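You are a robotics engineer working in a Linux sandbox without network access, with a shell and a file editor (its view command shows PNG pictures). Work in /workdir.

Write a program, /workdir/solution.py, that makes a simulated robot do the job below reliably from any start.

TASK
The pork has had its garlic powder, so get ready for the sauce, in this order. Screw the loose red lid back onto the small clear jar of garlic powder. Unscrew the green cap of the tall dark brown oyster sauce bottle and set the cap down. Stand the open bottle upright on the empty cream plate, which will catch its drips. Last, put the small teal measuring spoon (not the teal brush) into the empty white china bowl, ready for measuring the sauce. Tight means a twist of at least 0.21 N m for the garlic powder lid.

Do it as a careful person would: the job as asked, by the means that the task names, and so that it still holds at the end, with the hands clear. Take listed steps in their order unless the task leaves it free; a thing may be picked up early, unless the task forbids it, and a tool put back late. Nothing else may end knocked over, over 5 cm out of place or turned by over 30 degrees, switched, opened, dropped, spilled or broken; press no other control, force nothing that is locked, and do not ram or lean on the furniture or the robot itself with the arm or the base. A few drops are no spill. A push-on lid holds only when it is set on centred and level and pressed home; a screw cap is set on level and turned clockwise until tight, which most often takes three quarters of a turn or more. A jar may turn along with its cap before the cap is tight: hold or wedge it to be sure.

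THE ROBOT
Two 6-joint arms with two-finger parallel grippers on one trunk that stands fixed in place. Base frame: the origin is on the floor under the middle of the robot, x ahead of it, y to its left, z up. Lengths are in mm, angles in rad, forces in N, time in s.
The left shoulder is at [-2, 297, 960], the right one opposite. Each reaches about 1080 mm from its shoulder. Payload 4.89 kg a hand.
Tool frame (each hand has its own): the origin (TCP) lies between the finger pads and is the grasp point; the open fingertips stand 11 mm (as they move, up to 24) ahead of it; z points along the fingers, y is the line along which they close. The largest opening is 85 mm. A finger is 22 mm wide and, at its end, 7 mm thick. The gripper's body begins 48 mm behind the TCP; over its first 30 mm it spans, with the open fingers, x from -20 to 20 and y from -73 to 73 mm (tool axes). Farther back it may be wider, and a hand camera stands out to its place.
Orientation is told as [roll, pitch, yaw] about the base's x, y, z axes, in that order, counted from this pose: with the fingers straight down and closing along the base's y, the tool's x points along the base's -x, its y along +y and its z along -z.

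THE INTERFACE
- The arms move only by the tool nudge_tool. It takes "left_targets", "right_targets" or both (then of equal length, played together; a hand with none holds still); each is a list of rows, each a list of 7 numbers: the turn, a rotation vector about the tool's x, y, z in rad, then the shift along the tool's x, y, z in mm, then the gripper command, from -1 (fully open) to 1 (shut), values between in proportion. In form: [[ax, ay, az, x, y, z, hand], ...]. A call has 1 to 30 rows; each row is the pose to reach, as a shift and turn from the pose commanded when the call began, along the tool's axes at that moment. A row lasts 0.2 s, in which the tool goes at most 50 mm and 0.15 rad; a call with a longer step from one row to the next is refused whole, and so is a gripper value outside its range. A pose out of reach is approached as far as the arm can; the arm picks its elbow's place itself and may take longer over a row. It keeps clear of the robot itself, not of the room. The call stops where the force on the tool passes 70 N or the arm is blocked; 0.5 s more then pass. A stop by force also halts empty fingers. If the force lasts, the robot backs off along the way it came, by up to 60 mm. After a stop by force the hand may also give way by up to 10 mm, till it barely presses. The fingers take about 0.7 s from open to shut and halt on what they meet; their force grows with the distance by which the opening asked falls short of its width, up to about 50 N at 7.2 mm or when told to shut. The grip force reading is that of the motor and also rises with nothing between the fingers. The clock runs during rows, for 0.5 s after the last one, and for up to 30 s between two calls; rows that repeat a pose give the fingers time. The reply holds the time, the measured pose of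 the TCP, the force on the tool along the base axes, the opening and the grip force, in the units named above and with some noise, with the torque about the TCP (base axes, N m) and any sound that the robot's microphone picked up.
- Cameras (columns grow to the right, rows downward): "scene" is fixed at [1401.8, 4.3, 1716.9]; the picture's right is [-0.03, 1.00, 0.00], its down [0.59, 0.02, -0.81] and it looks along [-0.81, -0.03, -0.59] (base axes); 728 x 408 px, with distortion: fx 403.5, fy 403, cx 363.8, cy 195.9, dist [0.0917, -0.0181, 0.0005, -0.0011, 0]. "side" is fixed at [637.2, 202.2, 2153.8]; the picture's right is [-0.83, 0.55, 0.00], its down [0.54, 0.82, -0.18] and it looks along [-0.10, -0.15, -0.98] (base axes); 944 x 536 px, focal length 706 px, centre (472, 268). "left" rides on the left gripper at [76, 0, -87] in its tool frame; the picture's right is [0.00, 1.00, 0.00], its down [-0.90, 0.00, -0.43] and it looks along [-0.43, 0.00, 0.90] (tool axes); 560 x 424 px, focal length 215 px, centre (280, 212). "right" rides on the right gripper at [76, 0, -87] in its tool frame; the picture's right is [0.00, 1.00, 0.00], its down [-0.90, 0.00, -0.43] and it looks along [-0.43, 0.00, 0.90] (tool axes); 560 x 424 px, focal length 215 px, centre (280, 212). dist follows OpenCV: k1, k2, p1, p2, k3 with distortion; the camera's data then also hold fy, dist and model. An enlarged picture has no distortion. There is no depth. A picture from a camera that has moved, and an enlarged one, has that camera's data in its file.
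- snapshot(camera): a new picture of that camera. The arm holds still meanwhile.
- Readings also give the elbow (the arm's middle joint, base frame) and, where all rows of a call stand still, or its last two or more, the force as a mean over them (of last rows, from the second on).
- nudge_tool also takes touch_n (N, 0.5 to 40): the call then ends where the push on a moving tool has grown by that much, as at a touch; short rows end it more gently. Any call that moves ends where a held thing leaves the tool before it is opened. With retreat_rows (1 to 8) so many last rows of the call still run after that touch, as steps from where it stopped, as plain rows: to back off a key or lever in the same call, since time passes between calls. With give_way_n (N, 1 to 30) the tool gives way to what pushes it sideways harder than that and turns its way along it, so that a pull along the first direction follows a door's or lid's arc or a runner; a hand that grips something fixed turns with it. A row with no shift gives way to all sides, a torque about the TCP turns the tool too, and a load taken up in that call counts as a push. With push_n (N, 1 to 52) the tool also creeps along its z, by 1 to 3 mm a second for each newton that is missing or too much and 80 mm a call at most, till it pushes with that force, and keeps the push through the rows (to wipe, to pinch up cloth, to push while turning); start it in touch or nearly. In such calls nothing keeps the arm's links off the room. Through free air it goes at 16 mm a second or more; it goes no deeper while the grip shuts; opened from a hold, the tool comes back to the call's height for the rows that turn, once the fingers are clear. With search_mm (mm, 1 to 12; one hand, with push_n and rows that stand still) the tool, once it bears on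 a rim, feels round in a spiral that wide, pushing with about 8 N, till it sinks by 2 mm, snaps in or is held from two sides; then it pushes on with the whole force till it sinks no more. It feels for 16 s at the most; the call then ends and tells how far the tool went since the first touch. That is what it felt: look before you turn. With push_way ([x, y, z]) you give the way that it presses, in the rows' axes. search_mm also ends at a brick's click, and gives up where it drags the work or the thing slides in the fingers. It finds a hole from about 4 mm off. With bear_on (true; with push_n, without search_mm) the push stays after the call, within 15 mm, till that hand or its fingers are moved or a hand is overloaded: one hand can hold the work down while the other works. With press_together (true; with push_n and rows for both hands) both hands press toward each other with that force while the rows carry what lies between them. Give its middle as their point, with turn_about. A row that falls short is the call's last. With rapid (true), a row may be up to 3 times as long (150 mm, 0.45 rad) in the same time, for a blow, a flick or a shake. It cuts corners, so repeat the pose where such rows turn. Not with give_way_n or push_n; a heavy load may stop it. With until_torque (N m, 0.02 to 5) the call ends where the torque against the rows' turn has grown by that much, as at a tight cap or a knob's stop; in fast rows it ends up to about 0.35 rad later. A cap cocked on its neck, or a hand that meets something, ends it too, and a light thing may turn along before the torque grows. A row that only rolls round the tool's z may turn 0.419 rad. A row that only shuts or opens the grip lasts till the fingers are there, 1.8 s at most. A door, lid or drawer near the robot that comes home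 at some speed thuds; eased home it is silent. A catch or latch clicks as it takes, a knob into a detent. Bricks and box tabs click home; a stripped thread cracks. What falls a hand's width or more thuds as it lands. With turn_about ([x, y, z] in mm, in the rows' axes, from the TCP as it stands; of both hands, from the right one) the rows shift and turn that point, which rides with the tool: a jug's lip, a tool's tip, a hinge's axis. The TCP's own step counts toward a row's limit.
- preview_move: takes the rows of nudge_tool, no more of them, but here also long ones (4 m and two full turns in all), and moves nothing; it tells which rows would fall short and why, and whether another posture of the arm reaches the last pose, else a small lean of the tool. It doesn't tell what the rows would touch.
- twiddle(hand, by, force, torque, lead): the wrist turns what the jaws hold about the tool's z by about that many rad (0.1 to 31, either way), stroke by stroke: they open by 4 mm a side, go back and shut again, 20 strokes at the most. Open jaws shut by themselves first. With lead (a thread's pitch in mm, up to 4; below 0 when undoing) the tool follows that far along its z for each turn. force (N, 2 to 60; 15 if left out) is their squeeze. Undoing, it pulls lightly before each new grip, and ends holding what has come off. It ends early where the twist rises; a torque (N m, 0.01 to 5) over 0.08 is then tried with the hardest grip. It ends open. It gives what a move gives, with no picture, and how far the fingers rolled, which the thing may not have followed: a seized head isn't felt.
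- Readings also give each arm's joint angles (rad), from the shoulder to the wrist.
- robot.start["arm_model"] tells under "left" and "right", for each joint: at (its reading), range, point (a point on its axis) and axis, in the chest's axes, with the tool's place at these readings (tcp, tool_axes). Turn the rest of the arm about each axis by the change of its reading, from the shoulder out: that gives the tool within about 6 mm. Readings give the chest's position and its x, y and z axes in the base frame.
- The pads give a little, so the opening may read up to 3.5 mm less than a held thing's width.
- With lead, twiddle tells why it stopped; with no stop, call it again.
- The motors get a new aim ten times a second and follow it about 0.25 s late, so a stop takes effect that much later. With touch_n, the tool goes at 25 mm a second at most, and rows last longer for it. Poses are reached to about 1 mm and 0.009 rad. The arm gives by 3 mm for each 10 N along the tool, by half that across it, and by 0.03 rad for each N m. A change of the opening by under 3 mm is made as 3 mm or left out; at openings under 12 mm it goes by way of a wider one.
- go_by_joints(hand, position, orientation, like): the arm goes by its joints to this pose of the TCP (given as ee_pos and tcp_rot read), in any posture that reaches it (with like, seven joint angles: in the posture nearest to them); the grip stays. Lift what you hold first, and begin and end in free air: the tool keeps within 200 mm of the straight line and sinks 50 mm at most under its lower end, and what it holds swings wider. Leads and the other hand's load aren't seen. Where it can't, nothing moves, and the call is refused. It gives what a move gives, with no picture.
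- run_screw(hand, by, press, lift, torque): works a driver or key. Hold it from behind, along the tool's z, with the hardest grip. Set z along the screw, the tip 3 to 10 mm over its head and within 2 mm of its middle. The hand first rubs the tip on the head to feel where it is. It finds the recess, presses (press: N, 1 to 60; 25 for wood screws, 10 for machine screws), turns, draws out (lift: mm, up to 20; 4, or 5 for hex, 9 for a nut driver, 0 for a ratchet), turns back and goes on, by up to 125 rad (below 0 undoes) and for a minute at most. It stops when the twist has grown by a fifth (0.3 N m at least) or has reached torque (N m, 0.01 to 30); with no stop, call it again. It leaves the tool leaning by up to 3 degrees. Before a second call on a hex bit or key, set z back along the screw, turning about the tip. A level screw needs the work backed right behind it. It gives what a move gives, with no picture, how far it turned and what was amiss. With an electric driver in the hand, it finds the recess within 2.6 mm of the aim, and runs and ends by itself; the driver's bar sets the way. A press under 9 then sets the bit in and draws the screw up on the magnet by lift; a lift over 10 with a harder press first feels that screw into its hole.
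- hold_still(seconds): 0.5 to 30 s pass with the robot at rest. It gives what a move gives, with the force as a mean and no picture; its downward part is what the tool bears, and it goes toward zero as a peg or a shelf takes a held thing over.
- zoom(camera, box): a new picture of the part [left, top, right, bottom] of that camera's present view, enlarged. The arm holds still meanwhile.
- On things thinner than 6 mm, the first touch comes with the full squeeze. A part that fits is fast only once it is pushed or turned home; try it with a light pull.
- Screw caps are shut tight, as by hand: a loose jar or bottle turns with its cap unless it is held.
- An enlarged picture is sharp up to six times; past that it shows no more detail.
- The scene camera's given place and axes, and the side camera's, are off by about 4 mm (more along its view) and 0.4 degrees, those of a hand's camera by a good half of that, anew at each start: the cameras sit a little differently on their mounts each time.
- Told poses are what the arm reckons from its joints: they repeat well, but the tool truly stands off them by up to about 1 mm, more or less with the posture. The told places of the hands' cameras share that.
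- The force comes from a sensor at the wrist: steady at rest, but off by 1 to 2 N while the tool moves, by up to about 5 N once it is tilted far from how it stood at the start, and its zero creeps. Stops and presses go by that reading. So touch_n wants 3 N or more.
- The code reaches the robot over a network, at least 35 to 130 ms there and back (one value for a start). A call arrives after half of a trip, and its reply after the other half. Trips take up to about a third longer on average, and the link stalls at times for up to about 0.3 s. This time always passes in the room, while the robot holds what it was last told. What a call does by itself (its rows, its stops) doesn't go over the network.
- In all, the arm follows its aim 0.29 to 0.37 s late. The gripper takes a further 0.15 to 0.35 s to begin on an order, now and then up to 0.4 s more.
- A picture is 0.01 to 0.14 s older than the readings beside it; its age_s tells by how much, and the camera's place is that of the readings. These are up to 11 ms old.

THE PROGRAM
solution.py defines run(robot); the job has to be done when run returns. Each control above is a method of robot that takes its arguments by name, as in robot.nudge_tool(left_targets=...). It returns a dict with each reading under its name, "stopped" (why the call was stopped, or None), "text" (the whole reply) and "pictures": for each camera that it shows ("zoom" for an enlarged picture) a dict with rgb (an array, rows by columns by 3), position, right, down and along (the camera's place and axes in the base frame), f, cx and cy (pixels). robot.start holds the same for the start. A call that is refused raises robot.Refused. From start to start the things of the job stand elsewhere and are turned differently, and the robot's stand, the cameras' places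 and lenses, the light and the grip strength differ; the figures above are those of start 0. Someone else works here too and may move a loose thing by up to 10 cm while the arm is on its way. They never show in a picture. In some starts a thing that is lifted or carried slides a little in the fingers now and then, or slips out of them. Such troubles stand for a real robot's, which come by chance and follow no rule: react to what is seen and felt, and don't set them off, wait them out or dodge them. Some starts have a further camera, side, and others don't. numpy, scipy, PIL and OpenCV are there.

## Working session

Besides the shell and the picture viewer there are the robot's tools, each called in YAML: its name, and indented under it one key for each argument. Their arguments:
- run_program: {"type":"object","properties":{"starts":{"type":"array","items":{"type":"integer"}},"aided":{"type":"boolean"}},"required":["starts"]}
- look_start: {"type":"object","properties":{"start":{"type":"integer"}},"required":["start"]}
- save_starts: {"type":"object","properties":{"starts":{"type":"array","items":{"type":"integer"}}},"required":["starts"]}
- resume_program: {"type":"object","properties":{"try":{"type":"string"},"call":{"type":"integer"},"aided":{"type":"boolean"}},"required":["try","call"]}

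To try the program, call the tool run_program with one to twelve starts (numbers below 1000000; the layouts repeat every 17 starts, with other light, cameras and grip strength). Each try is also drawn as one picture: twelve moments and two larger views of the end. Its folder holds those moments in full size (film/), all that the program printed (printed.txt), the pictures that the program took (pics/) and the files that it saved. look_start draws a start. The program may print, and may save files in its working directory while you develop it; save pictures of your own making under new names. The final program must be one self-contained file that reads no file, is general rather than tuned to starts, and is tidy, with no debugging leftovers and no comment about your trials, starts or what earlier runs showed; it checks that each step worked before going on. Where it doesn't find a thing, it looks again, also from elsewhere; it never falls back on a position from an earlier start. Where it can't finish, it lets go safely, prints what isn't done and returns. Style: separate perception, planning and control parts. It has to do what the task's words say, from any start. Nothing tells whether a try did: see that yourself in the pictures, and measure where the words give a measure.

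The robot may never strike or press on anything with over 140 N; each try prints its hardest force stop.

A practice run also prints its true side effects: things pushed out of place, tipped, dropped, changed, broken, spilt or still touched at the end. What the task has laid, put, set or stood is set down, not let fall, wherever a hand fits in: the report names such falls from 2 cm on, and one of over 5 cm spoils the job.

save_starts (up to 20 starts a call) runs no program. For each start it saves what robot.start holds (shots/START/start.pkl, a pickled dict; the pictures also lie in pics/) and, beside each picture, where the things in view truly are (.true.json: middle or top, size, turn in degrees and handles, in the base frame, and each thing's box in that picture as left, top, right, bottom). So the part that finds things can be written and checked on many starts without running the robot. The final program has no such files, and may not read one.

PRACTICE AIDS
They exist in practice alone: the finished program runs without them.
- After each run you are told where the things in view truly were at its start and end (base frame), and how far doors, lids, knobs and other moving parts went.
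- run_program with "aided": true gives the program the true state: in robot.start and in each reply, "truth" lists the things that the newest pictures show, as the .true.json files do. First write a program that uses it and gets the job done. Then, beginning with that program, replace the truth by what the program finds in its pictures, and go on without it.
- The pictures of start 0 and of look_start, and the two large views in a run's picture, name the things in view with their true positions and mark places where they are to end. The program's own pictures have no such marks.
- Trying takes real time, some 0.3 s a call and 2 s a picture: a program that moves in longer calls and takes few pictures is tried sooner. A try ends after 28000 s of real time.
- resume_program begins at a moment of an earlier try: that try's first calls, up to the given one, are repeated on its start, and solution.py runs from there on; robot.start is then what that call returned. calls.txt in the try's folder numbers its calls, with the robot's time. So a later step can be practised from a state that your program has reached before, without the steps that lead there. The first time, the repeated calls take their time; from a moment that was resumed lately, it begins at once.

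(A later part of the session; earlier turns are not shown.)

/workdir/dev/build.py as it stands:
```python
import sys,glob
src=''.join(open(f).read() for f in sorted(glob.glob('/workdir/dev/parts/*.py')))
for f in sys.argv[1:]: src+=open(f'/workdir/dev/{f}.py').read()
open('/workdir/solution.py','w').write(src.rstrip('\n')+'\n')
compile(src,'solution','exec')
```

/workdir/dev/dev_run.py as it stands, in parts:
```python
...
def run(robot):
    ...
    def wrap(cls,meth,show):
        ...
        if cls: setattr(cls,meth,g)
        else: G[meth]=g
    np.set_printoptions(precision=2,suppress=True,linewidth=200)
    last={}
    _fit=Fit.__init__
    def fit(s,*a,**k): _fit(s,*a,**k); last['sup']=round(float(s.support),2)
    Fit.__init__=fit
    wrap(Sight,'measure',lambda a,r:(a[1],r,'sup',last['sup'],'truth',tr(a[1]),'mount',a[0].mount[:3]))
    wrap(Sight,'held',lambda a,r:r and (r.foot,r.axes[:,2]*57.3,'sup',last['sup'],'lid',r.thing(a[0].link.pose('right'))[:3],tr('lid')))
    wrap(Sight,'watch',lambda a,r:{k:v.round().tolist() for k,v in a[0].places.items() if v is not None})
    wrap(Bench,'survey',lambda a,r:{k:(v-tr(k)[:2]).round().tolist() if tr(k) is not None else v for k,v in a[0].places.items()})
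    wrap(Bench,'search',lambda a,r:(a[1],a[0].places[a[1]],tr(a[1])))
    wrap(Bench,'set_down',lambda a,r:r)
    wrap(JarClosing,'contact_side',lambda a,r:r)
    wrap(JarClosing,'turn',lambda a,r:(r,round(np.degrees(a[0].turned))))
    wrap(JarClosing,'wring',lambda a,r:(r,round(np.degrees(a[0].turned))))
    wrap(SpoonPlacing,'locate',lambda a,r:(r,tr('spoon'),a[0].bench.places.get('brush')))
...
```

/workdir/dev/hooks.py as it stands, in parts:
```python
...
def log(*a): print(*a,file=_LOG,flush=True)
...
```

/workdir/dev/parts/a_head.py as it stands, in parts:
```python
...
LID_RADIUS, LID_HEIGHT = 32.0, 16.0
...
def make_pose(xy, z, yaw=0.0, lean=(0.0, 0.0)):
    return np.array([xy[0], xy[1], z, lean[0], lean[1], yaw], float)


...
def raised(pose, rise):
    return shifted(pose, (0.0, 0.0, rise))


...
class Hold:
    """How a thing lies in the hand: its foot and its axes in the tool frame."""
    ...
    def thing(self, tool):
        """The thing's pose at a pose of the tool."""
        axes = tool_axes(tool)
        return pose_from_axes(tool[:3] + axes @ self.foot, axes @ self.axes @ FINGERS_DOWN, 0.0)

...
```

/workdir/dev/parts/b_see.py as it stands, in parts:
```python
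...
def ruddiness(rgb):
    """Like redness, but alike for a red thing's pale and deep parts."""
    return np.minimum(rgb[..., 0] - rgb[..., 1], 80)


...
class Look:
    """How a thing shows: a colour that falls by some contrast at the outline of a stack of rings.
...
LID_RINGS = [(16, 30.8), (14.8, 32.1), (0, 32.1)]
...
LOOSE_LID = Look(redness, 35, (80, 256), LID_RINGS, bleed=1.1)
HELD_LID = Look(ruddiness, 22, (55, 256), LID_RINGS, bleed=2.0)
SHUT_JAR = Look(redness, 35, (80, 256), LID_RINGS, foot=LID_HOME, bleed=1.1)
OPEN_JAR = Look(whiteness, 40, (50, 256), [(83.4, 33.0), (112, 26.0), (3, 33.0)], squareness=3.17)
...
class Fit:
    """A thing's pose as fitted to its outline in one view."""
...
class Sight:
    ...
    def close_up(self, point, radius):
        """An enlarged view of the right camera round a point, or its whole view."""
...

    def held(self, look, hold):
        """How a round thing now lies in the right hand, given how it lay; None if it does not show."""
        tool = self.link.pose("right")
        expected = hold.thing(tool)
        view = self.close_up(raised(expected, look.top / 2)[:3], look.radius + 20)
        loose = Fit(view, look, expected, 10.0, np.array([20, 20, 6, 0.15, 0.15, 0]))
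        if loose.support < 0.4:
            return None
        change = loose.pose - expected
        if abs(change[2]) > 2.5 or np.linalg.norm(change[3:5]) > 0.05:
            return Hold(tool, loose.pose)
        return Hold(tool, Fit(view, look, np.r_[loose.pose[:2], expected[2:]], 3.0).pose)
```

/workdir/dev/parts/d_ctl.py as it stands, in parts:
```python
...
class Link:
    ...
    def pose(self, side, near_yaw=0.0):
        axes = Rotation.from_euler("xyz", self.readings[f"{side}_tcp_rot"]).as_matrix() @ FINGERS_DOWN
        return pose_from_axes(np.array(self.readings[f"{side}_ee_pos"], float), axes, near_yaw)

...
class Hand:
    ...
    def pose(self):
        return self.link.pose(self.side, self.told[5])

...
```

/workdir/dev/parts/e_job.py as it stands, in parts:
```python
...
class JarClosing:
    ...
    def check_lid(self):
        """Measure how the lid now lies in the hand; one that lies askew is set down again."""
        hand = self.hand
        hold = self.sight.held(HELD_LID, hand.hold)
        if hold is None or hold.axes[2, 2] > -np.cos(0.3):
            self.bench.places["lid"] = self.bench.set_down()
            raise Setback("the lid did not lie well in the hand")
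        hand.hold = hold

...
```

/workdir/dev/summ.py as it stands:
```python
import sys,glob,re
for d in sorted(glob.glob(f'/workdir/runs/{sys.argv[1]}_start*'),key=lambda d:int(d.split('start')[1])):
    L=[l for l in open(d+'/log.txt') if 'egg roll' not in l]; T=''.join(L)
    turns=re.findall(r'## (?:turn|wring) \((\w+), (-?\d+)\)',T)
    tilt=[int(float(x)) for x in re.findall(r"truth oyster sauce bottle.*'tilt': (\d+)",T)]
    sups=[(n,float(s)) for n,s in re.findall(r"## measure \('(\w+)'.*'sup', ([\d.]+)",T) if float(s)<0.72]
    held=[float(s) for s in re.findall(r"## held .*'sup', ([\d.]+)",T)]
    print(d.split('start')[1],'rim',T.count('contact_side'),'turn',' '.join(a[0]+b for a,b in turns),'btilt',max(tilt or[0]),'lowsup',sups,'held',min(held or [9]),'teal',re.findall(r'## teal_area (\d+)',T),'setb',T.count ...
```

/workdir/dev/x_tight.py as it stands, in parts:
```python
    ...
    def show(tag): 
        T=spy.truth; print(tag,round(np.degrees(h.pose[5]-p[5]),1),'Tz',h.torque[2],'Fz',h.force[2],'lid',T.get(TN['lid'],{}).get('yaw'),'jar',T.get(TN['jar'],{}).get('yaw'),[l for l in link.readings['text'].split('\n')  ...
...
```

```bash
cd /workdir/dev && python3 - <<'E'
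p='parts/b_see.py'; s=open(p).read()
def rep(a,b):
    global s
    assert s.count(a)==1,(s.count(a),a)
    s=s.replace(a,b)
rep("    return np.minimum(rgb[..., 0] - rgb[..., 1], 80)\n","    return np.clip(rgb[..., 0] - rgb[..., 1] - np.maximum(rgb[..., 1] - rgb[..., 2], 0), 0, 32)\n")
rep("Look(ruddiness, 22, (55, 256), LID_RINGS, bleed=2.0)","Look(ruddiness, 11, (19, 256), LID_RINGS, bleed=2.8)")
rep("SHUT_JAR = Look(redness, 35, (80, 256)","SHUT_JAR = Look(redness, 35, (50, 256)")
i=s.index("    def held(")
s=s[:i]+'''    def held_lid(self, hold):
        """How the lid now lies in the right hand, given how it lay; None if it does not show."""
        tool = self.link.pose("right")
        expected = hold.thing(tool)
        view = self.close_up(raised(expected, LID_HEIGHT / 2)[:3], LID_RADIUS + 20)
        loose = Fit(view, HELD_LID, expected, 10.0, np.array([20, 20, 6, 0.15, 0.15, 0]))
        if loose.support < 0.4:
            return None
        if abs(loose.pose[2] - expected[2]) > 2.5 or np.linalg.norm(loose.pose[3:5] - tool[3:5]) > 0.06:
            return Hold(tool, loose.pose)
        return Hold(tool, Fit(view, HELD_LID, make_pose(loose.pose, expected[2], 0.0, tool[3:5]), 3.0).pose)
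'''
open(p,'w').write(s)
p='parts/e_job.py'; s=open(p).read()
rep("self.sight.held(HELD_LID, hand.hold)","self.sight.held_lid(hand.hold)")
open(p,'w').write(s)
p='dev_run.py'; s=open(p).read()
rep("wrap(Sight,'held',","wrap(Sight,'held_lid',")
open(p,'w').write(s)
E
sed -i 's/## held \.\*/## held_lid .*/' summ.py
cat > jumps.py <<'E'
import sys,glob,re,numpy as np
for d in sorted(glob.glob(f'/workdir/runs/{sys.argv[1]}_start*')):
    for l in open(d+'/log.txt'):
        m=re.match(r'\s+truth (.*?) \[(.*?)\] -> \[(.*?)\]',l)
        if m and m[1] not in('egg roll','carrot piece'):
            a,b=(np.array(eval(m[i])) for i in(2,3))
            rest={'garlic powder lid':922,'oyster sauce cap':921,'teal measuring spoon':917,'oyster sauce bottle':1061}.get(m[1],a[2])
            if np.linalg.norm(a-b)>12 and abs(a[2]-rest)<2 and abs(b[2]-a[2])<2: print(d[-11:],l.strip())
        if '## search' in l: print(d[-11:],l.strip())
E
python3 jumps.py '01[678]'
```

```text
016_start18 truth flowered plate [700.0, 180.0, 926.0] -> [756.0, 198.0, 927.0] {'yaw': 80.0, 'tilt': 1}
016_start18 ## search ('plate', ([753.91, 202.75]), ([756., 198., 927.]))
016_start18 ## search ('plate', ([753.98, 202.66]), ([756., 198., 927.]))
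016_start18 ## search ('plate', ([753.98, 202.72]), ([756., 198., 927.]))
016_start18 ## search ('plate', ([754.03, 202.68]), ([756., 198., 927.]))
016_start18 ## search ('plate', ([754.03, 202.75]), ([756., 198., 927.]))
016_start18 ## search ('plate', ([754.07, 202.74]), ([756., 198., 927.]))
016_start18 ## search ('plate', ([754.1 , 202.76]), ([756., 198., 927.]))
016_start18 ## search ('plate', ([754.14, 202.76]), ([756., 198., 927.]))
016_start18 ## search ('plate', ([754.16, 202.76]), ([756., 198., 927.]))
016_start18 ## search ('plate', ([754.18, 202.76]), ([756., 198., 927.]))
016_start18 ## search ('plate', ([754.24, 202.79]), ([756., 198., 927.]))
016_start18 ## search ('plate', ([754.24, 202.78]), ([756., 198., 927.]))
016_start19 ## search ('plate', ([753.85, 127.46]), ([750., 130., 926.]))
016_start19 ## search ('plate', ([753.82, 127.45]), ([750., 130., 926.]))
016_start19 ## search ('plate', ([752.83, 129.74]), ([750., 130., 926.]))
016_start19 ## search ('plate', ([751.68, 129.72]), ([750., 130., 926.]))
016_start19 ## search ('plate', ([753.82, 127.46]), ([750., 130., 926.]))
016_start19 ## search ('plate', ([753.85, 127.46]), ([750., 130., 926.]))
016_start19 ## search ('plate', ([753.79, 127.45]), ([750., 130., 926.]))
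016_start19 ## search ('plate', ([752.83, 129.71]), ([750., 130., 926.]))
016_start19 ## search ('plate', ([751.32, 128.95]), ([750., 130., 926.]))
016_start19 ## search ('plate', ([752.84, 129.72]), ([750., 130., 926.]))
016_start19 ## search ('plate', ([752.81, 129.74]), ([750., 130., 926.]))
016_start19 ## search ('plate', ([753.83, 127.45]), ([750., 130., 926.]))
018_start28 ## search ('jar', ([464.99, -43.98]), ([463., -44., 970.]))
018_start36 ## search ('plate', ([745.95, 131.75]), ([750., 130., 926.]))
018_start36 ## search ('plate', ([745.87, 131.86]), ([750., 130., 926.]))
```

```bash
cd /workdir && python3 dev/build.py hooks dev_run
```

```text
(no output)
```

run_program:
  starts: [100,101,102,103,104,105,106,107,108,109,110,111]

```text
start 100: the program ran to its end; ended at 220 s after 128 calls; force stops 0; side effects: none; picture: runs/019_start100/film.png
truly, at the start (base frame, mm): garlic powder jar middle [485.0, -65.0, 970.0], turned 105.0 degrees; oyster sauce bottle middle [539.0, 67.0, 1061.0], turned -164.0 degrees; flowered plate middle [750.0, 230.0, 926.0], turned 90.0 degrees; teal measuring spoon middle [858.0, -246.0, 917.0], turned -38.0 degrees; white bowl middle [825.0, 10.0, 957.0], turned 90.0 degrees; oyster sauce cap middle [539.0, 67.0, 1204.0], turned -164.0 degrees
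truly, at the end (base frame, mm): garlic powder jar middle [485.0, -64.0, 970.0], turned 109.0 degrees; oyster sauce bottle middle [744.0, 231.0, 1066.0], turned -164.0 degrees; flowered plate middle [750.0, 230.0, 926.0], turned 90.0 degrees; teal measuring spoon middle [825.0, 10.0, 948.0], turned -119.0 degrees; white bowl middle [825.0, 10.0, 957.0], turned 90.0 degrees; garlic powder lid middle [485.0, -64.0, 1021.0], turned -58.0 degrees; frosted glass bowl middle [624.0, -330.0, 992.0], turned 90.0 degrees; oyster sauce cap middle [660.0, -10.0, 921.0], turned 83.0 degrees; cutting board middle [566.0, -322.0, 922.0], turned 98.0 degrees
truly, parts that move: kitchen scale tare button slides from 0 (shut) to 2 (open) mm: -0 at the start, -0 to -0 on the way, -0 at the end
calls 128 t 219.9

start 101: the program ran to its end; ended at 228 s after 132 calls; force stops 0; side effects: none; picture: runs/019_start101/film.png
truly, at the start (base frame, mm): garlic powder jar middle [445.0, 9.0, 970.0], turned 136.0 degrees; oyster sauce bottle middle [570.0, 90.0, 1061.0], turned 90.0 degrees; flowered plate middle [750.0, 230.0, 926.0], turned 90.0 degrees; teal measuring spoon middle [805.0, -301.0, 917.0], turned 82.0 degrees; white bowl middle [825.0, 10.0, 957.0], turned 90.0 degrees; oyster sauce cap middle [570.0, 90.0, 1204.0], turned 90.0 degrees
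truly, at the end (base frame, mm): garlic powder jar middle [445.0, 10.0, 970.0], turned 137.0 degrees; oyster sauce bottle middle [752.0, 232.0, 1066.0], turned 90.0 degrees; flowered plate middle [750.0, 230.0, 926.0], turned 90.0 degrees; teal measuring spoon middle [817.0, -1.0, 952.0], turned -132.0 degrees; white bowl middle [825.0, 10.0, 957.0], turned 90.0 degrees; garlic powder lid middle [445.0, 10.0, 1021.0], turned -81.0 degrees; frosted glass bowl middle [624.0, -330.0, 992.0], turned 90.0 degrees; oyster sauce cap middle [662.0, -8.0, 921.0], turned -23.0 degrees; cutting board middle [566.0, -322.0, 922.0], turned 99.0 degrees
calls 132 t 228.0

start 102: the program ran to its end; ended at 238 s after 140 calls; force stops 0; side effects: none; picture: runs/019_start102/film.png
truly, at the start (base frame, mm): garlic powder jar middle [485.0, -65.0, 970.0], turned 105.0 degrees; oyster sauce bottle middle [469.0, 41.0, 1061.0], turned -1.0 degrees; flowered plate middle [750.0, 230.0, 926.0], turned 90.0 degrees; teal measuring spoon middle [854.0, -282.0, 917.0], turned 1.0 degrees; white bowl middle [825.0, 10.0, 957.0], turned 90.0 degrees; oyster sauce cap middle [469.0, 41.0, 1204.0], turned -1.0 degrees
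truly, at the end (base frame, mm): garlic powder jar middle [485.0, -66.0, 970.0], turned 105.0 degrees; oyster sauce bottle middle [757.0, 228.0, 1066.0], turned -1.0 degrees; flowered plate middle [750.0, 230.0, 926.0], turned 90.0 degrees; teal measuring spoon middle [827.0, 10.0, 949.0], turned 39.0 degrees; white bowl middle [825.0, 10.0, 957.0], turned 90.0 degrees; garlic powder lid middle [485.0, -66.0, 1021.0], turned -32.0 degrees; frosted glass bowl middle [624.0, -330.0, 992.0], turned 90.0 degrees; oyster sauce cap middle [661.0, -10.0, 921.0], turned -115.0 degrees; cutting board middle [566.0, -322.0, 922.0], turned 99.0 degrees
truly, parts that move: kitchen scale tare button slides from 0 (shut) to 2 (open) mm: -0 at the start, -0 to -0 on the way, -0 at the end
calls 140 t 238.0

start 103: the program ran to its end; ended at 203 s after 127 calls; force stops 0; side effects: none; picture: runs/019_start103/film.png
truly, at the start (base frame, mm): garlic powder jar middle [435.0, -115.0, 970.0], turned 105.0 degrees; oyster sauce bottle middle [432.0, 15.0, 1061.0], turned 94.0 degrees; flowered plate middle [700.0, 180.0, 926.0], turned 90.0 degrees; teal measuring spoon middle [788.0, -177.0, 917.0], turned 3.0 degrees; white bowl middle [775.0, -40.0, 957.0], turned 90.0 degrees; oyster sauce cap middle [432.0, 15.0, 1204.0], turned 94.0 degrees
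truly, at the end (base frame, mm): garlic powder jar middle [435.0, -115.0, 970.0], turned 109.0 degrees; oyster sauce bottle middle [694.0, 182.0, 1066.0], turned 95.0 degrees; flowered plate middle [700.0, 180.0, 926.0], turned 90.0 degrees; teal measuring spoon middle [776.0, -41.0, 951.0], turned -4.0 degrees; white bowl middle [775.0, -40.0, 957.0], turned 90.0 degrees; garlic powder lid middle [435.0, -115.0, 1021.0], turned -51.0 degrees; oyster sauce cap middle [607.0, -61.0, 921.0], turned -23.0 degrees; frosted glass bowl middle [574.0, -380.0, 992.0], turned 90.0 degrees
truly, parts that move: kitchen scale tare button slides from 0 (shut) to 2 (open) mm: -0 at the start, -0 to -0 on the way, -0 at the end
calls 127 t 202.9

start 104: the program ran to its end; ended at 235 s after 138 calls; force stops 0; side effects: none; picture: runs/019_start104/film.png
truly, at the start (base frame, mm): garlic powder jar middle [517.0, -116.0, 970.0], turned -85.0 degrees; oyster sauce bottle middle [544.0, -17.0, 1061.0], turned 101.0 degrees; flowered plate middle [750.0, 130.0, 926.0], turned 90.0 degrees; teal measuring spoon middle [856.0, -357.0, 917.0], turned -96.0 degrees; white bowl middle [825.0, -90.0, 957.0], turned 90.0 degrees; oyster sauce cap middle [544.0, -17.0, 1204.0], turned 101.0 degrees
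truly, at the end (base frame, mm): garlic powder jar middle [517.0, -115.0, 970.0], turned -80.0 degrees; oyster sauce bottle middle [751.0, 130.0, 1066.0], turned 101.0 degrees; flowered plate middle [750.0, 130.0, 926.0], turned 90.0 degrees; teal measuring spoon middle [824.0, -89.0, 949.0], turned -102.0 degrees; white bowl middle [825.0, -90.0, 957.0], turned 90.0 degrees; garlic powder lid middle [517.0, -115.0, 1021.0], turned -72.0 degrees; oyster sauce cap middle [660.0, -109.0, 921.0], turned 12.0 degrees; frosted glass bowl middle [624.0, -430.0, 992.0], turned 90.0 degrees
truly, parts that move: kitchen scale tare button slides from 0 (shut) to 2 (open) mm: -0 at the start, -0 to -0 on the way, -0 at the end
calls 138 t 235.3

start 105: the program ran to its end; ended at 216 s after 125 calls; force stops 0; side effects: none; picture: runs/019_start105/film.png
truly, at the start (base frame, mm): garlic powder jar middle [496.0, -72.0, 970.0], turned -167.0 degrees; oyster sauce bottle middle [541.0, 46.0, 1061.0], turned 25.0 degrees; flowered plate middle [750.0, 180.0, 926.0], turned 90.0 degrees; teal measuring spoon middle [875.0, -309.0, 917.0], turned -115.0 degrees; white bowl middle [825.0, -40.0, 957.0], turned 90.0 degrees; oyster sauce cap middle [541.0, 46.0, 1204.0], turned 25.0 degrees
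truly, at the end (base frame, mm): garlic powder jar middle [497.0, -71.0, 970.0], turned -170.0 degrees; oyster sauce bottle middle [743.0, 182.0, 1066.0], turned 26.0 degrees; flowered plate middle [750.0, 180.0, 926.0], turned 90.0 degrees; teal measuring spoon middle [824.0, -38.0, 948.0], turned -137.0 degrees; white bowl middle [825.0, -40.0, 957.0], turned 90.0 degrees; garlic powder lid middle [497.0, -71.0, 1021.0], turned -50.0 degrees; oyster sauce cap middle [659.0, -57.0, 921.0], turned -89.0 degrees; frosted glass bowl middle [624.0, -380.0, 992.0], turned 90.0 degrees
truly, parts that move: kitchen scale tare button slides from 0 (shut) to 2 (open) mm: -0 at the start, -0 to -0 on the way, -0 at the end
calls 125 t 216.4

start 106: the program ran to its end; ended at 225 s after 136 calls; force stops 0; side effects: none; picture: runs/019_start106/film.png
truly, at the start (base frame, mm): garlic powder jar middle [441.0, -76.0, 970.0], turned 75.0 degrees; oyster sauce bottle middle [467.0, 47.0, 1061.0], turned 155.0 degrees; flowered plate middle [700.0, 180.0, 926.0], turned 90.0 degrees; teal measuring spoon middle [817.0, -381.0, 917.0], turned -84.0 degrees; white bowl middle [775.0, -40.0, 957.0], turned 90.0 degrees; oyster sauce cap middle [467.0, 47.0, 1204.0], turned 155.0 degrees
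truly, at the end (base frame, mm): garlic powder jar middle [441.0, -76.0, 970.0], turned 71.0 degrees; oyster sauce bottle middle [685.0, 184.0, 1066.0], turned 152.0 degrees; flowered plate middle [700.0, 180.0, 926.0], turned 90.0 degrees; teal measuring spoon middle [777.0, -37.0, 947.0], turned -90.0 degrees; white bowl middle [775.0, -40.0, 957.0], turned 90.0 degrees; garlic powder lid middle [441.0, -76.0, 1021.0], turned -44.0 degrees; oyster sauce cap middle [610.0, -59.0, 921.0], turned 43.0 degrees; frosted glass bowl middle [574.0, -380.0, 992.0], turned 90.0 degrees
!! [93] what the left hand held has slipped out
calls 136 t 224.6

start 107: the program ran to its end; ended at 230 s after 133 calls; force stops 0; side effects: none; picture: runs/019_start107/film.png
truly, at the start (base frame, mm): garlic powder jar middle [487.0, -66.0, 970.0], turned 12.0 degrees; oyster sauce bottle middle [490.0, 51.0, 1061.0], turned -148.0 degrees; flowered plate middle [700.0, 180.0, 926.0], turned 90.0 degrees; teal measuring spoon middle [785.0, -318.0, 917.0], turned 142.0 degrees; white bowl middle [775.0, -40.0, 957.0], turned 90.0 degrees; oyster sauce cap middle [490.0, 51.0, 1204.0], turned -148.0 degrees
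truly, at the end (base frame, mm): garlic powder jar middle [488.0, -65.0, 970.0], turned 15.0 degrees; oyster sauce bottle middle [695.0, 180.0, 1066.0], turned -145.0 degrees; flowered plate middle [700.0, 179.0, 926.0], turned 88.0 degrees; teal measuring spoon middle [780.0, -45.0, 953.0], turned 134.0 degrees; white bowl middle [775.0, -40.0, 957.0], turned 90.0 degrees; garlic powder lid middle [488.0, -65.0, 1021.0], turned -73.0 degrees; oyster sauce cap middle [611.0, -59.0, 921.0], turned 119.0 degrees; frosted glass bowl middle [574.0, -380.0, 992.0], turned 90.0 degrees
truly, parts that move: kitchen scale tare button slides from 0 (shut) to 2 (open) mm: -0 at the start, -0 to -0 on the way, -0 at the end
calls 133 t 229.5

start 108: the program ran to its end; ended at 239 s after 147 calls; force stops 0; side effects: none; picture: runs/019_start108/film.png
truly, at the start (base frame, mm): garlic powder jar middle [456.0, 60.0, 970.0], turned -146.0 degrees; oyster sauce bottle middle [570.0, 90.0, 1061.0], turned 90.0 degrees; flowered plate middle [750.0, 230.0, 926.0], turned 90.0 degrees; teal measuring spoon middle [809.0, -294.0, 917.0], turned -93.0 degrees; white bowl middle [825.0, 10.0, 957.0], turned 90.0 degrees; oyster sauce cap middle [570.0, 90.0, 1204.0], turned 90.0 degrees
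truly, at the end (base frame, mm): garlic powder jar middle [457.0, 60.0, 970.0], turned -146.0 degrees; oyster sauce bottle middle [754.0, 233.0, 1066.0], turned 94.0 degrees; flowered plate middle [750.0, 230.0, 926.0], turned 90.0 degrees; teal measuring spoon middle [809.0, 6.0, 954.0], turned 44.0 degrees; white bowl middle [825.0, 10.0, 957.0], turned 90.0 degrees; garlic powder lid middle [457.0, 60.0, 1021.0], turned 127.0 degrees; frosted glass bowl middle [624.0, -330.0, 992.0], turned 90.0 degrees; oyster sauce cap middle [665.0, -9.0, 921.0], turned -22.0 degrees; cutting board middle [566.0, -322.0, 922.0], turned 99.0 degrees
truly, parts that move: kitchen scale tare button slides from 0 (shut) to 2 (open) mm: -0 at the start, -0 to -0 on the way, -0 at the end
!! [118] the fingers missed the spoon
calls 147 t 239.4

start 109: the program ran to its end; ended at 208 s after 131 calls; force stops 0; side effects: none; picture: runs/019_start109/film.png
truly, at the start (base frame, mm): garlic powder jar middle [494.0, -41.0, 970.0], turned -134.0 degrees; oyster sauce bottle middle [618.0, 68.0, 1061.0], turned 139.0 degrees; flowered plate middle [800.0, 180.0, 926.0], turned 90.0 degrees; teal measuring spoon middle [925.0, -284.0, 917.0], turned 96.0 degrees; white bowl middle [875.0, -40.0, 957.0], turned 90.0 degrees; oyster sauce cap middle [618.0, 68.0, 1204.0], turned 139.0 degrees
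truly, at the end (base frame, mm): garlic powder jar middle [494.0, -40.0, 970.0], turned -134.0 degrees; oyster sauce bottle middle [802.0, 182.0, 1066.0], turned 140.0 degrees; flowered plate middle [800.0, 180.0, 926.0], turned 90.0 degrees; teal measuring spoon middle [884.0, -50.0, 953.0], turned 138.0 degrees; white bowl middle [875.0, -40.0, 957.0], turned 90.0 degrees; garlic powder lid middle [494.0, -40.0, 1021.0], turned -91.0 degrees; oyster sauce cap middle [713.0, -60.0, 921.0], turned 25.0 degrees; frosted glass bowl middle [674.0, -380.0, 992.0], turned 90.0 degrees
calls 131 t 208.3

start 110: the program ran to its end; ended at 228 s after 131 calls; force stops 0; side effects: none; picture: runs/019_start110/film.png
truly, at the start (base frame, mm): garlic powder jar middle [540.0, -65.0, 970.0], turned 131.0 degrees; oyster sauce bottle middle [496.0, 53.0, 1061.0], turned 82.0 degrees; flowered plate middle [750.0, 180.0, 926.0], turned 90.0 degrees; teal measuring spoon middle [809.0, -389.0, 917.0], turned -105.0 degrees; white bowl middle [825.0, -40.0, 957.0], turned 90.0 degrees; oyster sauce cap middle [496.0, 53.0, 1204.0], turned 82.0 degrees
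truly, at the end (base frame, mm): garlic powder jar middle [540.0, -65.0, 970.0], turned 132.0 degrees; oyster sauce bottle middle [759.0, 177.0, 1066.0], turned 82.0 degrees; flowered plate middle [750.0, 180.0, 926.0], turned 90.0 degrees; teal measuring spoon middle [810.0, -33.0, 956.0], turned 8.0 degrees; white bowl middle [825.0, -40.0, 957.0], turned 90.0 degrees; garlic powder lid middle [540.0, -65.0, 1021.0], turned 119.0 degrees; oyster sauce cap middle [664.0, -60.0, 921.0], turned -13.0 degrees; frosted glass bowl middle [624.0, -380.0, 992.0], turned 90.0 degrees
truly, parts that move: kitchen scale tare button slides from 0 (shut) to 2 (open) mm: -0 at the start, -0 to -0 on the way, -0 at the end
calls 131 t 228.1

start 111: the program ran to its end; ended at 237 s after 134 calls; force stops 0; side effects: none; picture: runs/019_start111/film.png
truly, at the start (base frame, mm): garlic powder jar middle [505.0, -6.0, 970.0], turned -9.0 degrees; oyster sauce bottle middle [545.0, 97.0, 1061.0], turned -12.0 degrees; flowered plate middle [750.0, 230.0, 926.0], turned 90.0 degrees; teal measuring spoon middle [813.0, -224.0, 917.0], turned -84.0 degrees; white bowl middle [825.0, 10.0, 957.0], turned 90.0 degrees; oyster sauce cap middle [545.0, 97.0, 1204.0], turned -12.0 degrees
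truly, at the end (base frame, mm): garlic powder jar middle [506.0, -5.0, 970.0], turned -5.0 degrees; oyster sauce bottle middle [750.0, 230.0, 1066.0], turned -11.0 degrees; flowered plate middle [750.0, 230.0, 926.0], turned 90.0 degrees; teal measuring spoon middle [825.0, 10.0, 947.0], turned -13.0 degrees; white bowl middle [825.0, 10.0, 957.0], turned 90.0 degrees; garlic powder lid middle [506.0, -5.0, 1021.0], turned -69.0 degrees; frosted glass bowl middle [624.0, -330.0, 992.0], turned 90.0 degrees; oyster sauce cap middle [664.0, -9.0, 921.0], turned -126.0 degrees; cutting board middle [566.0, -322.0, 922.0], turned 98.0 degrees
truly, parts that move: kitchen scale tare button slides from 0 (shut) to 2 (open) mm: -0 at the start, -0 to -0 on the way, -0 at the end
calls 134 t 237.2
```

```bash
cd /workdir && ls && ls runs | tail -5 && python3 dev/summ.py 019 2>&1 | tail -120
```

```text
dev
pics
runs
shots
solution.py
start0
view
019_start107
019_start108
019_start109
019_start110
019_start111
100 rim 0 turn F149 T252 T258 T258 btilt 0 lowsup [] held 0.84 teal ['2116'] setb 0
101 rim 0 turn F143 T250 T264 T264 btilt 0 lowsup [('cap', 0.7)] held 0.85 teal ['1744'] setb 0
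102 rim 0 turn F109 F218 T251 T262 T262 btilt 0 lowsup [] held 0.8 teal ['2020'] setb 0
103 rim 0 turn F149 T251 T258 T258 btilt 0 lowsup [('cap', 0.68)] held 0.72 teal ['1816'] setb 0
104 rim 1 turn F109 F218 T254 T257 T257 btilt 0 lowsup [] held 0.83 teal ['2212'] setb 0
105 rim 0 turn F149 T253 T265 T265 btilt 0 lowsup [] held 0.8 teal ['2132'] setb 0
106 rim 0 turn F149 T257 T264 T264 btilt 0 lowsup [('plate', 0.63)] held 0.83 teal ['1908'] setb 1
107 rim 0 turn F120 F241 T252 T260 T260 btilt 0 lowsup [] held 0.54 teal ['2184'] setb 0
108 rim 0 turn F126 T251 T262 T262 btilt 0 lowsup [('cap', 0.68)] held 0.81 teal ['1436'] setb 1
109 rim 0 turn F143 T253 T262 T262 btilt 0 lowsup [('cap', 0.69), ('bowl', 0.71)] held 0.84 teal ['2180'] setb 0
110 rim 0 turn F23 F160 T252 T260 T260 btilt 0 lowsup [] held 0.81 teal ['1308'] setb 0
111 rim 0 turn F109 F218 T251 T256 T256 btilt 0 lowsup [('cap', 0.69)] held 0.67 teal ['1968'] setb 0
```

```bash
cd /workdir && wc -l dev/parts/*.py && cat dev/build.py && cat dev/parts/a_head.py
```

```text
  179 dev/parts/a_head.py
  481 dev/parts/b_see.py
  249 dev/parts/c_plan.py
  142 dev/parts/d_ctl.py
  655 dev/parts/e_job.py
 1706 total
import sys,glob
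src=''.join(open(f).read() for f in sorted(glob.glob('/workdir/dev/parts/*.py')))
for f in sys.argv[1:]: src+=open(f'/workdir/dev/{f}.py').read()
open('/workdir/solution.py','w').write(src.rstrip('\n')+'\n')
compile(src,'solution','exec')
"""Close the garlic powder, open the oyster sauce, stand it on the plate, put the spoon in the bowl.

Lengths are in mm, angles in rad, forces in N, all in the robot's base frame.
A tool pose is [x, y, z, lean_x, lean_y, yaw]: from "fingers straight down" the tool is spun by
yaw about the vertical and then leant by the level rotation vector (lean_x, lean_y).

Parts: the things' shapes, geometry, perception, planning, control, and the steps of the job.
"""
import contextlib
import copy
import itertools

import cv2
import numpy as np
from scipy import ndimage, optimize
from scipy.spatial.transform import Rotation

# ======================================================================================
# The things' shapes
# ======================================================================================

COUNTER = 914.0
WIDE_OPEN = 85.0
WORK_AREA = ((300.0, -620.0), (1100.0, 420.0))
LID_RADIUS, LID_HEIGHT = 32.0, 16.0
JAR_RIM = COUNTER + 112.0
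LID_HOME = JAR_RIM - 13.0
CAP_RADIUS, CAP_HEIGHT = 20.5, 14.0
CAP_FOOT = COUNTER + 283.0
BAND_RADIUS, BAND_LEVEL = 24.5, 237.0
BOTTLE_RADIUS = 42.0
BOTTLE_TAPER = ((40.0, 55.0, 68.3, 78.0), (268.0, 224.0, 186.0, 158.0))  # widths, and their heights
PLATE_RADIUS, PLATE_RIM, PLATE_FLOOR, PLATE_FLOOR_RADIUS = 100.0, 24.0, 5.0, 62.0
BOWL_RIM = 87.0
BOWL_INSIDE = ((42, 56, 62, 69, 76, 99), (10, 20, 30, 60, 87, 200))  # radii, and their heights
PORK_BOWL_RADIUS, PORK_BOWL_HEIGHT = 168.0, 141.0
SPOON_HEAD, SPOON_HEAD_RADIUS, SPOON_END = -49.5, 15.5, 65.0

# What the arms keep clear of: stacks of rings (foot and top above the counter, outer and inner radius).
SOLIDS = {
    "bottle": [(0, 135, 42, 0), (135, 165, 39, 0), (165, 195, 36, 0), (195, 230, 32, 0), (230, 265, 27, 0),
               (265, 298, 22, 0)],
    "jar": [(0, 100, 39, 0), (100, 118, 33, 0)],
    "bowl": [(0, 30, 68, 40), (30, 60, 76, 61), (60, 88, 83, 70)],
    "plate": [(0, 25, 101, 0)],
    "pork bowl": [(0, 55, 115, 0), (55, 85, 138, 0), (85, 112, 156, 0), (112, 142, 170, 0)],
    "brush": [(0, 78, 60, 0), (78, 130, 42, 0)],
}


# ======================================================================================
# Geometry
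# ======================================================================================

FINGERS_DOWN = np.diag([-1.0, 1.0, -1.0])


def unit(vector):
    vector = np.asarray(vector, float)
    return vector / np.maximum(np.linalg.norm(vector, axis=-1, keepdims=True), 1e-9)


def heading(angle):
    return np.stack([np.cos(angle), np.sin(angle)], axis=-1)


def bearing(vector):
    return float(np.arctan2(vector[1], vector[0]))


def distance(a, b):
    return float(np.hypot(a[0] - b[0], a[1] - b[1]))


def wrapped(angle):
    return (angle + np.pi) % (2 * np.pi) - np.pi


def make_pose(xy, z, yaw=0.0, lean=(0.0, 0.0)):
    return np.array([xy[0], xy[1], z, lean[0], lean[1], yaw], float)


def lean_toward(direction, angle):
    """The lean that swings the fingertips toward a level direction."""
    return angle * np.array([direction[1], -direction[0]])


def shifted(pose, shift):
    return pose + np.r_[shift, 0.0, 0.0, 0.0]


def raised(pose, rise):
    return shifted(pose, (0.0, 0.0, rise))


def spun(pose, turn):
    return pose + np.array([0.0, 0.0, 0.0, 0.0, 0.0, turn])


def drawn_back(pose, way):
    return shifted(pose, -way * tool_axes(pose)[:, 2])


def tool_axes(poses):
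    """The tool's axes (as columns) for one pose or an array of poses."""
    poses = np.asarray(poses, float)
    lean = Rotation.from_rotvec(poses[..., 3:6] * (1.0, 1.0, 0.0))
    spin = Rotation.from_rotvec(poses[..., 3:6] * (0.0, 0.0, 1.0))
    return (lean * spin).as_matrix() @ FINGERS_DOWN


def pose_from_axes(position, axes, near_yaw):
    swing = np.cross([0.0, 0.0, -1.0], axes[:, 2])
    lean = unit(swing) * np.arctan2(np.linalg.norm(swing), -axes[2, 2])
    spin = Rotation.from_rotvec(-lean).as_matrix() @ axes @ FINGERS_DOWN
    yaw = near_yaw + wrapped(np.arctan2(spin[1, 0], spin[0, 0]) - near_yaw)
    return np.r_[position, lean[:2], yaw]


def placed(points, pose):
    """A thing's own points in the base frame; its pose is told like a tool's, by its foot."""
    return pose[:3] + points @ (tool_axes(pose) @ FINGERS_DOWN).T


def poses_between(start, goal, step, turn_step):
    """Evenly spaced poses after start, up to and including goal."""
    change = goal - start
    count = max(1.0, np.linalg.norm(change[:3]) / step,
                (np.linalg.norm(change[3:5]) + abs(change[5])) / turn_step)
    count = int(np.ceil(count))
    return start + np.outer(np.arange(1, count + 1) / count, change)


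def fingertip_reach(opening):
    """How far the fingertips stand ahead of the TCP at an opening."""
    return float(np.interp(opening, [0, 20, 41, 64, 76, 85], [24, 23.5, 21.5, 17.5, 14, 11]))


def hand_spheres(opening):
    """The gripper and its camera as spheres (x, y, z, radius) in the tool frame."""
    half, tip = opening / 2, fingertip_reach(opening)
    knuckle = 49 + opening / 8
    spheres = [(76, 0, -87, 24), (50, 0, -100, 17), (-38, 0, -88, 22), (-38, 0, -58, 17), (0, 0, -68, 27)]
    spheres += [(0, 0, z, 41) for z in range(-92, -300, -20)]
    for side in (-1, 1):
        spheres += [(x, side * (half + 4), tip - back, 6) for x in (-6, 6) for back in (6, 16)]
        spheres += [(0, side * (half + 9), tip - 30, 13), (0, side * (half + 13), tip - 48, 16),
                    (0, side * knuckle, -58, 18), (0, side * (knuckle - 16), -72, 21)]
    return np.array(spheres, float)


class Hold:
    """How a thing lies in the hand: its foot and its axes in the tool frame."""

    def __init__(self, tool, thing):
        axes = tool_axes(tool)
        self.foot = (thing[:3] - tool[:3]) @ axes
        self.axes = axes.T @ tool_axes(thing) @ FINGERS_DOWN

    def thing(self, tool):
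        """The thing's pose at a pose of the tool."""
        axes = tool_axes(tool)
        return pose_from_axes(tool[:3] + axes @ self.foot, axes @ self.axes @ FINGERS_DOWN, 0.0)

    def tool(self, thing, near_yaw):
        """The tool's pose that gives the thing a pose."""
        axes = tool_axes(thing) @ FINGERS_DOWN @ self.axes.T
        return pose_from_axes(thing[:3] - axes @ self.foot, axes, near_yaw)

    def level(self, xy, z, yaw):
        """The tool's pose, at a spin of its own, that has the thing level with its foot at a place."""
        pose = make_pose(xy, z, yaw)
        pose[3:5] = np.cross(tool_axes(pose) @ self.axes[:, 2], (0.0, 0.0, 1.0))[:2]
        return shifted(pose, -tool_axes(pose) @ self.foot)

    def spheres(self, own):
        """The thing's own spheres (x, y, z, radius) in the tool frame."""
        return np.c_[self.foot + own[:, :3] @ self.axes.T, own[:, 3]]
```

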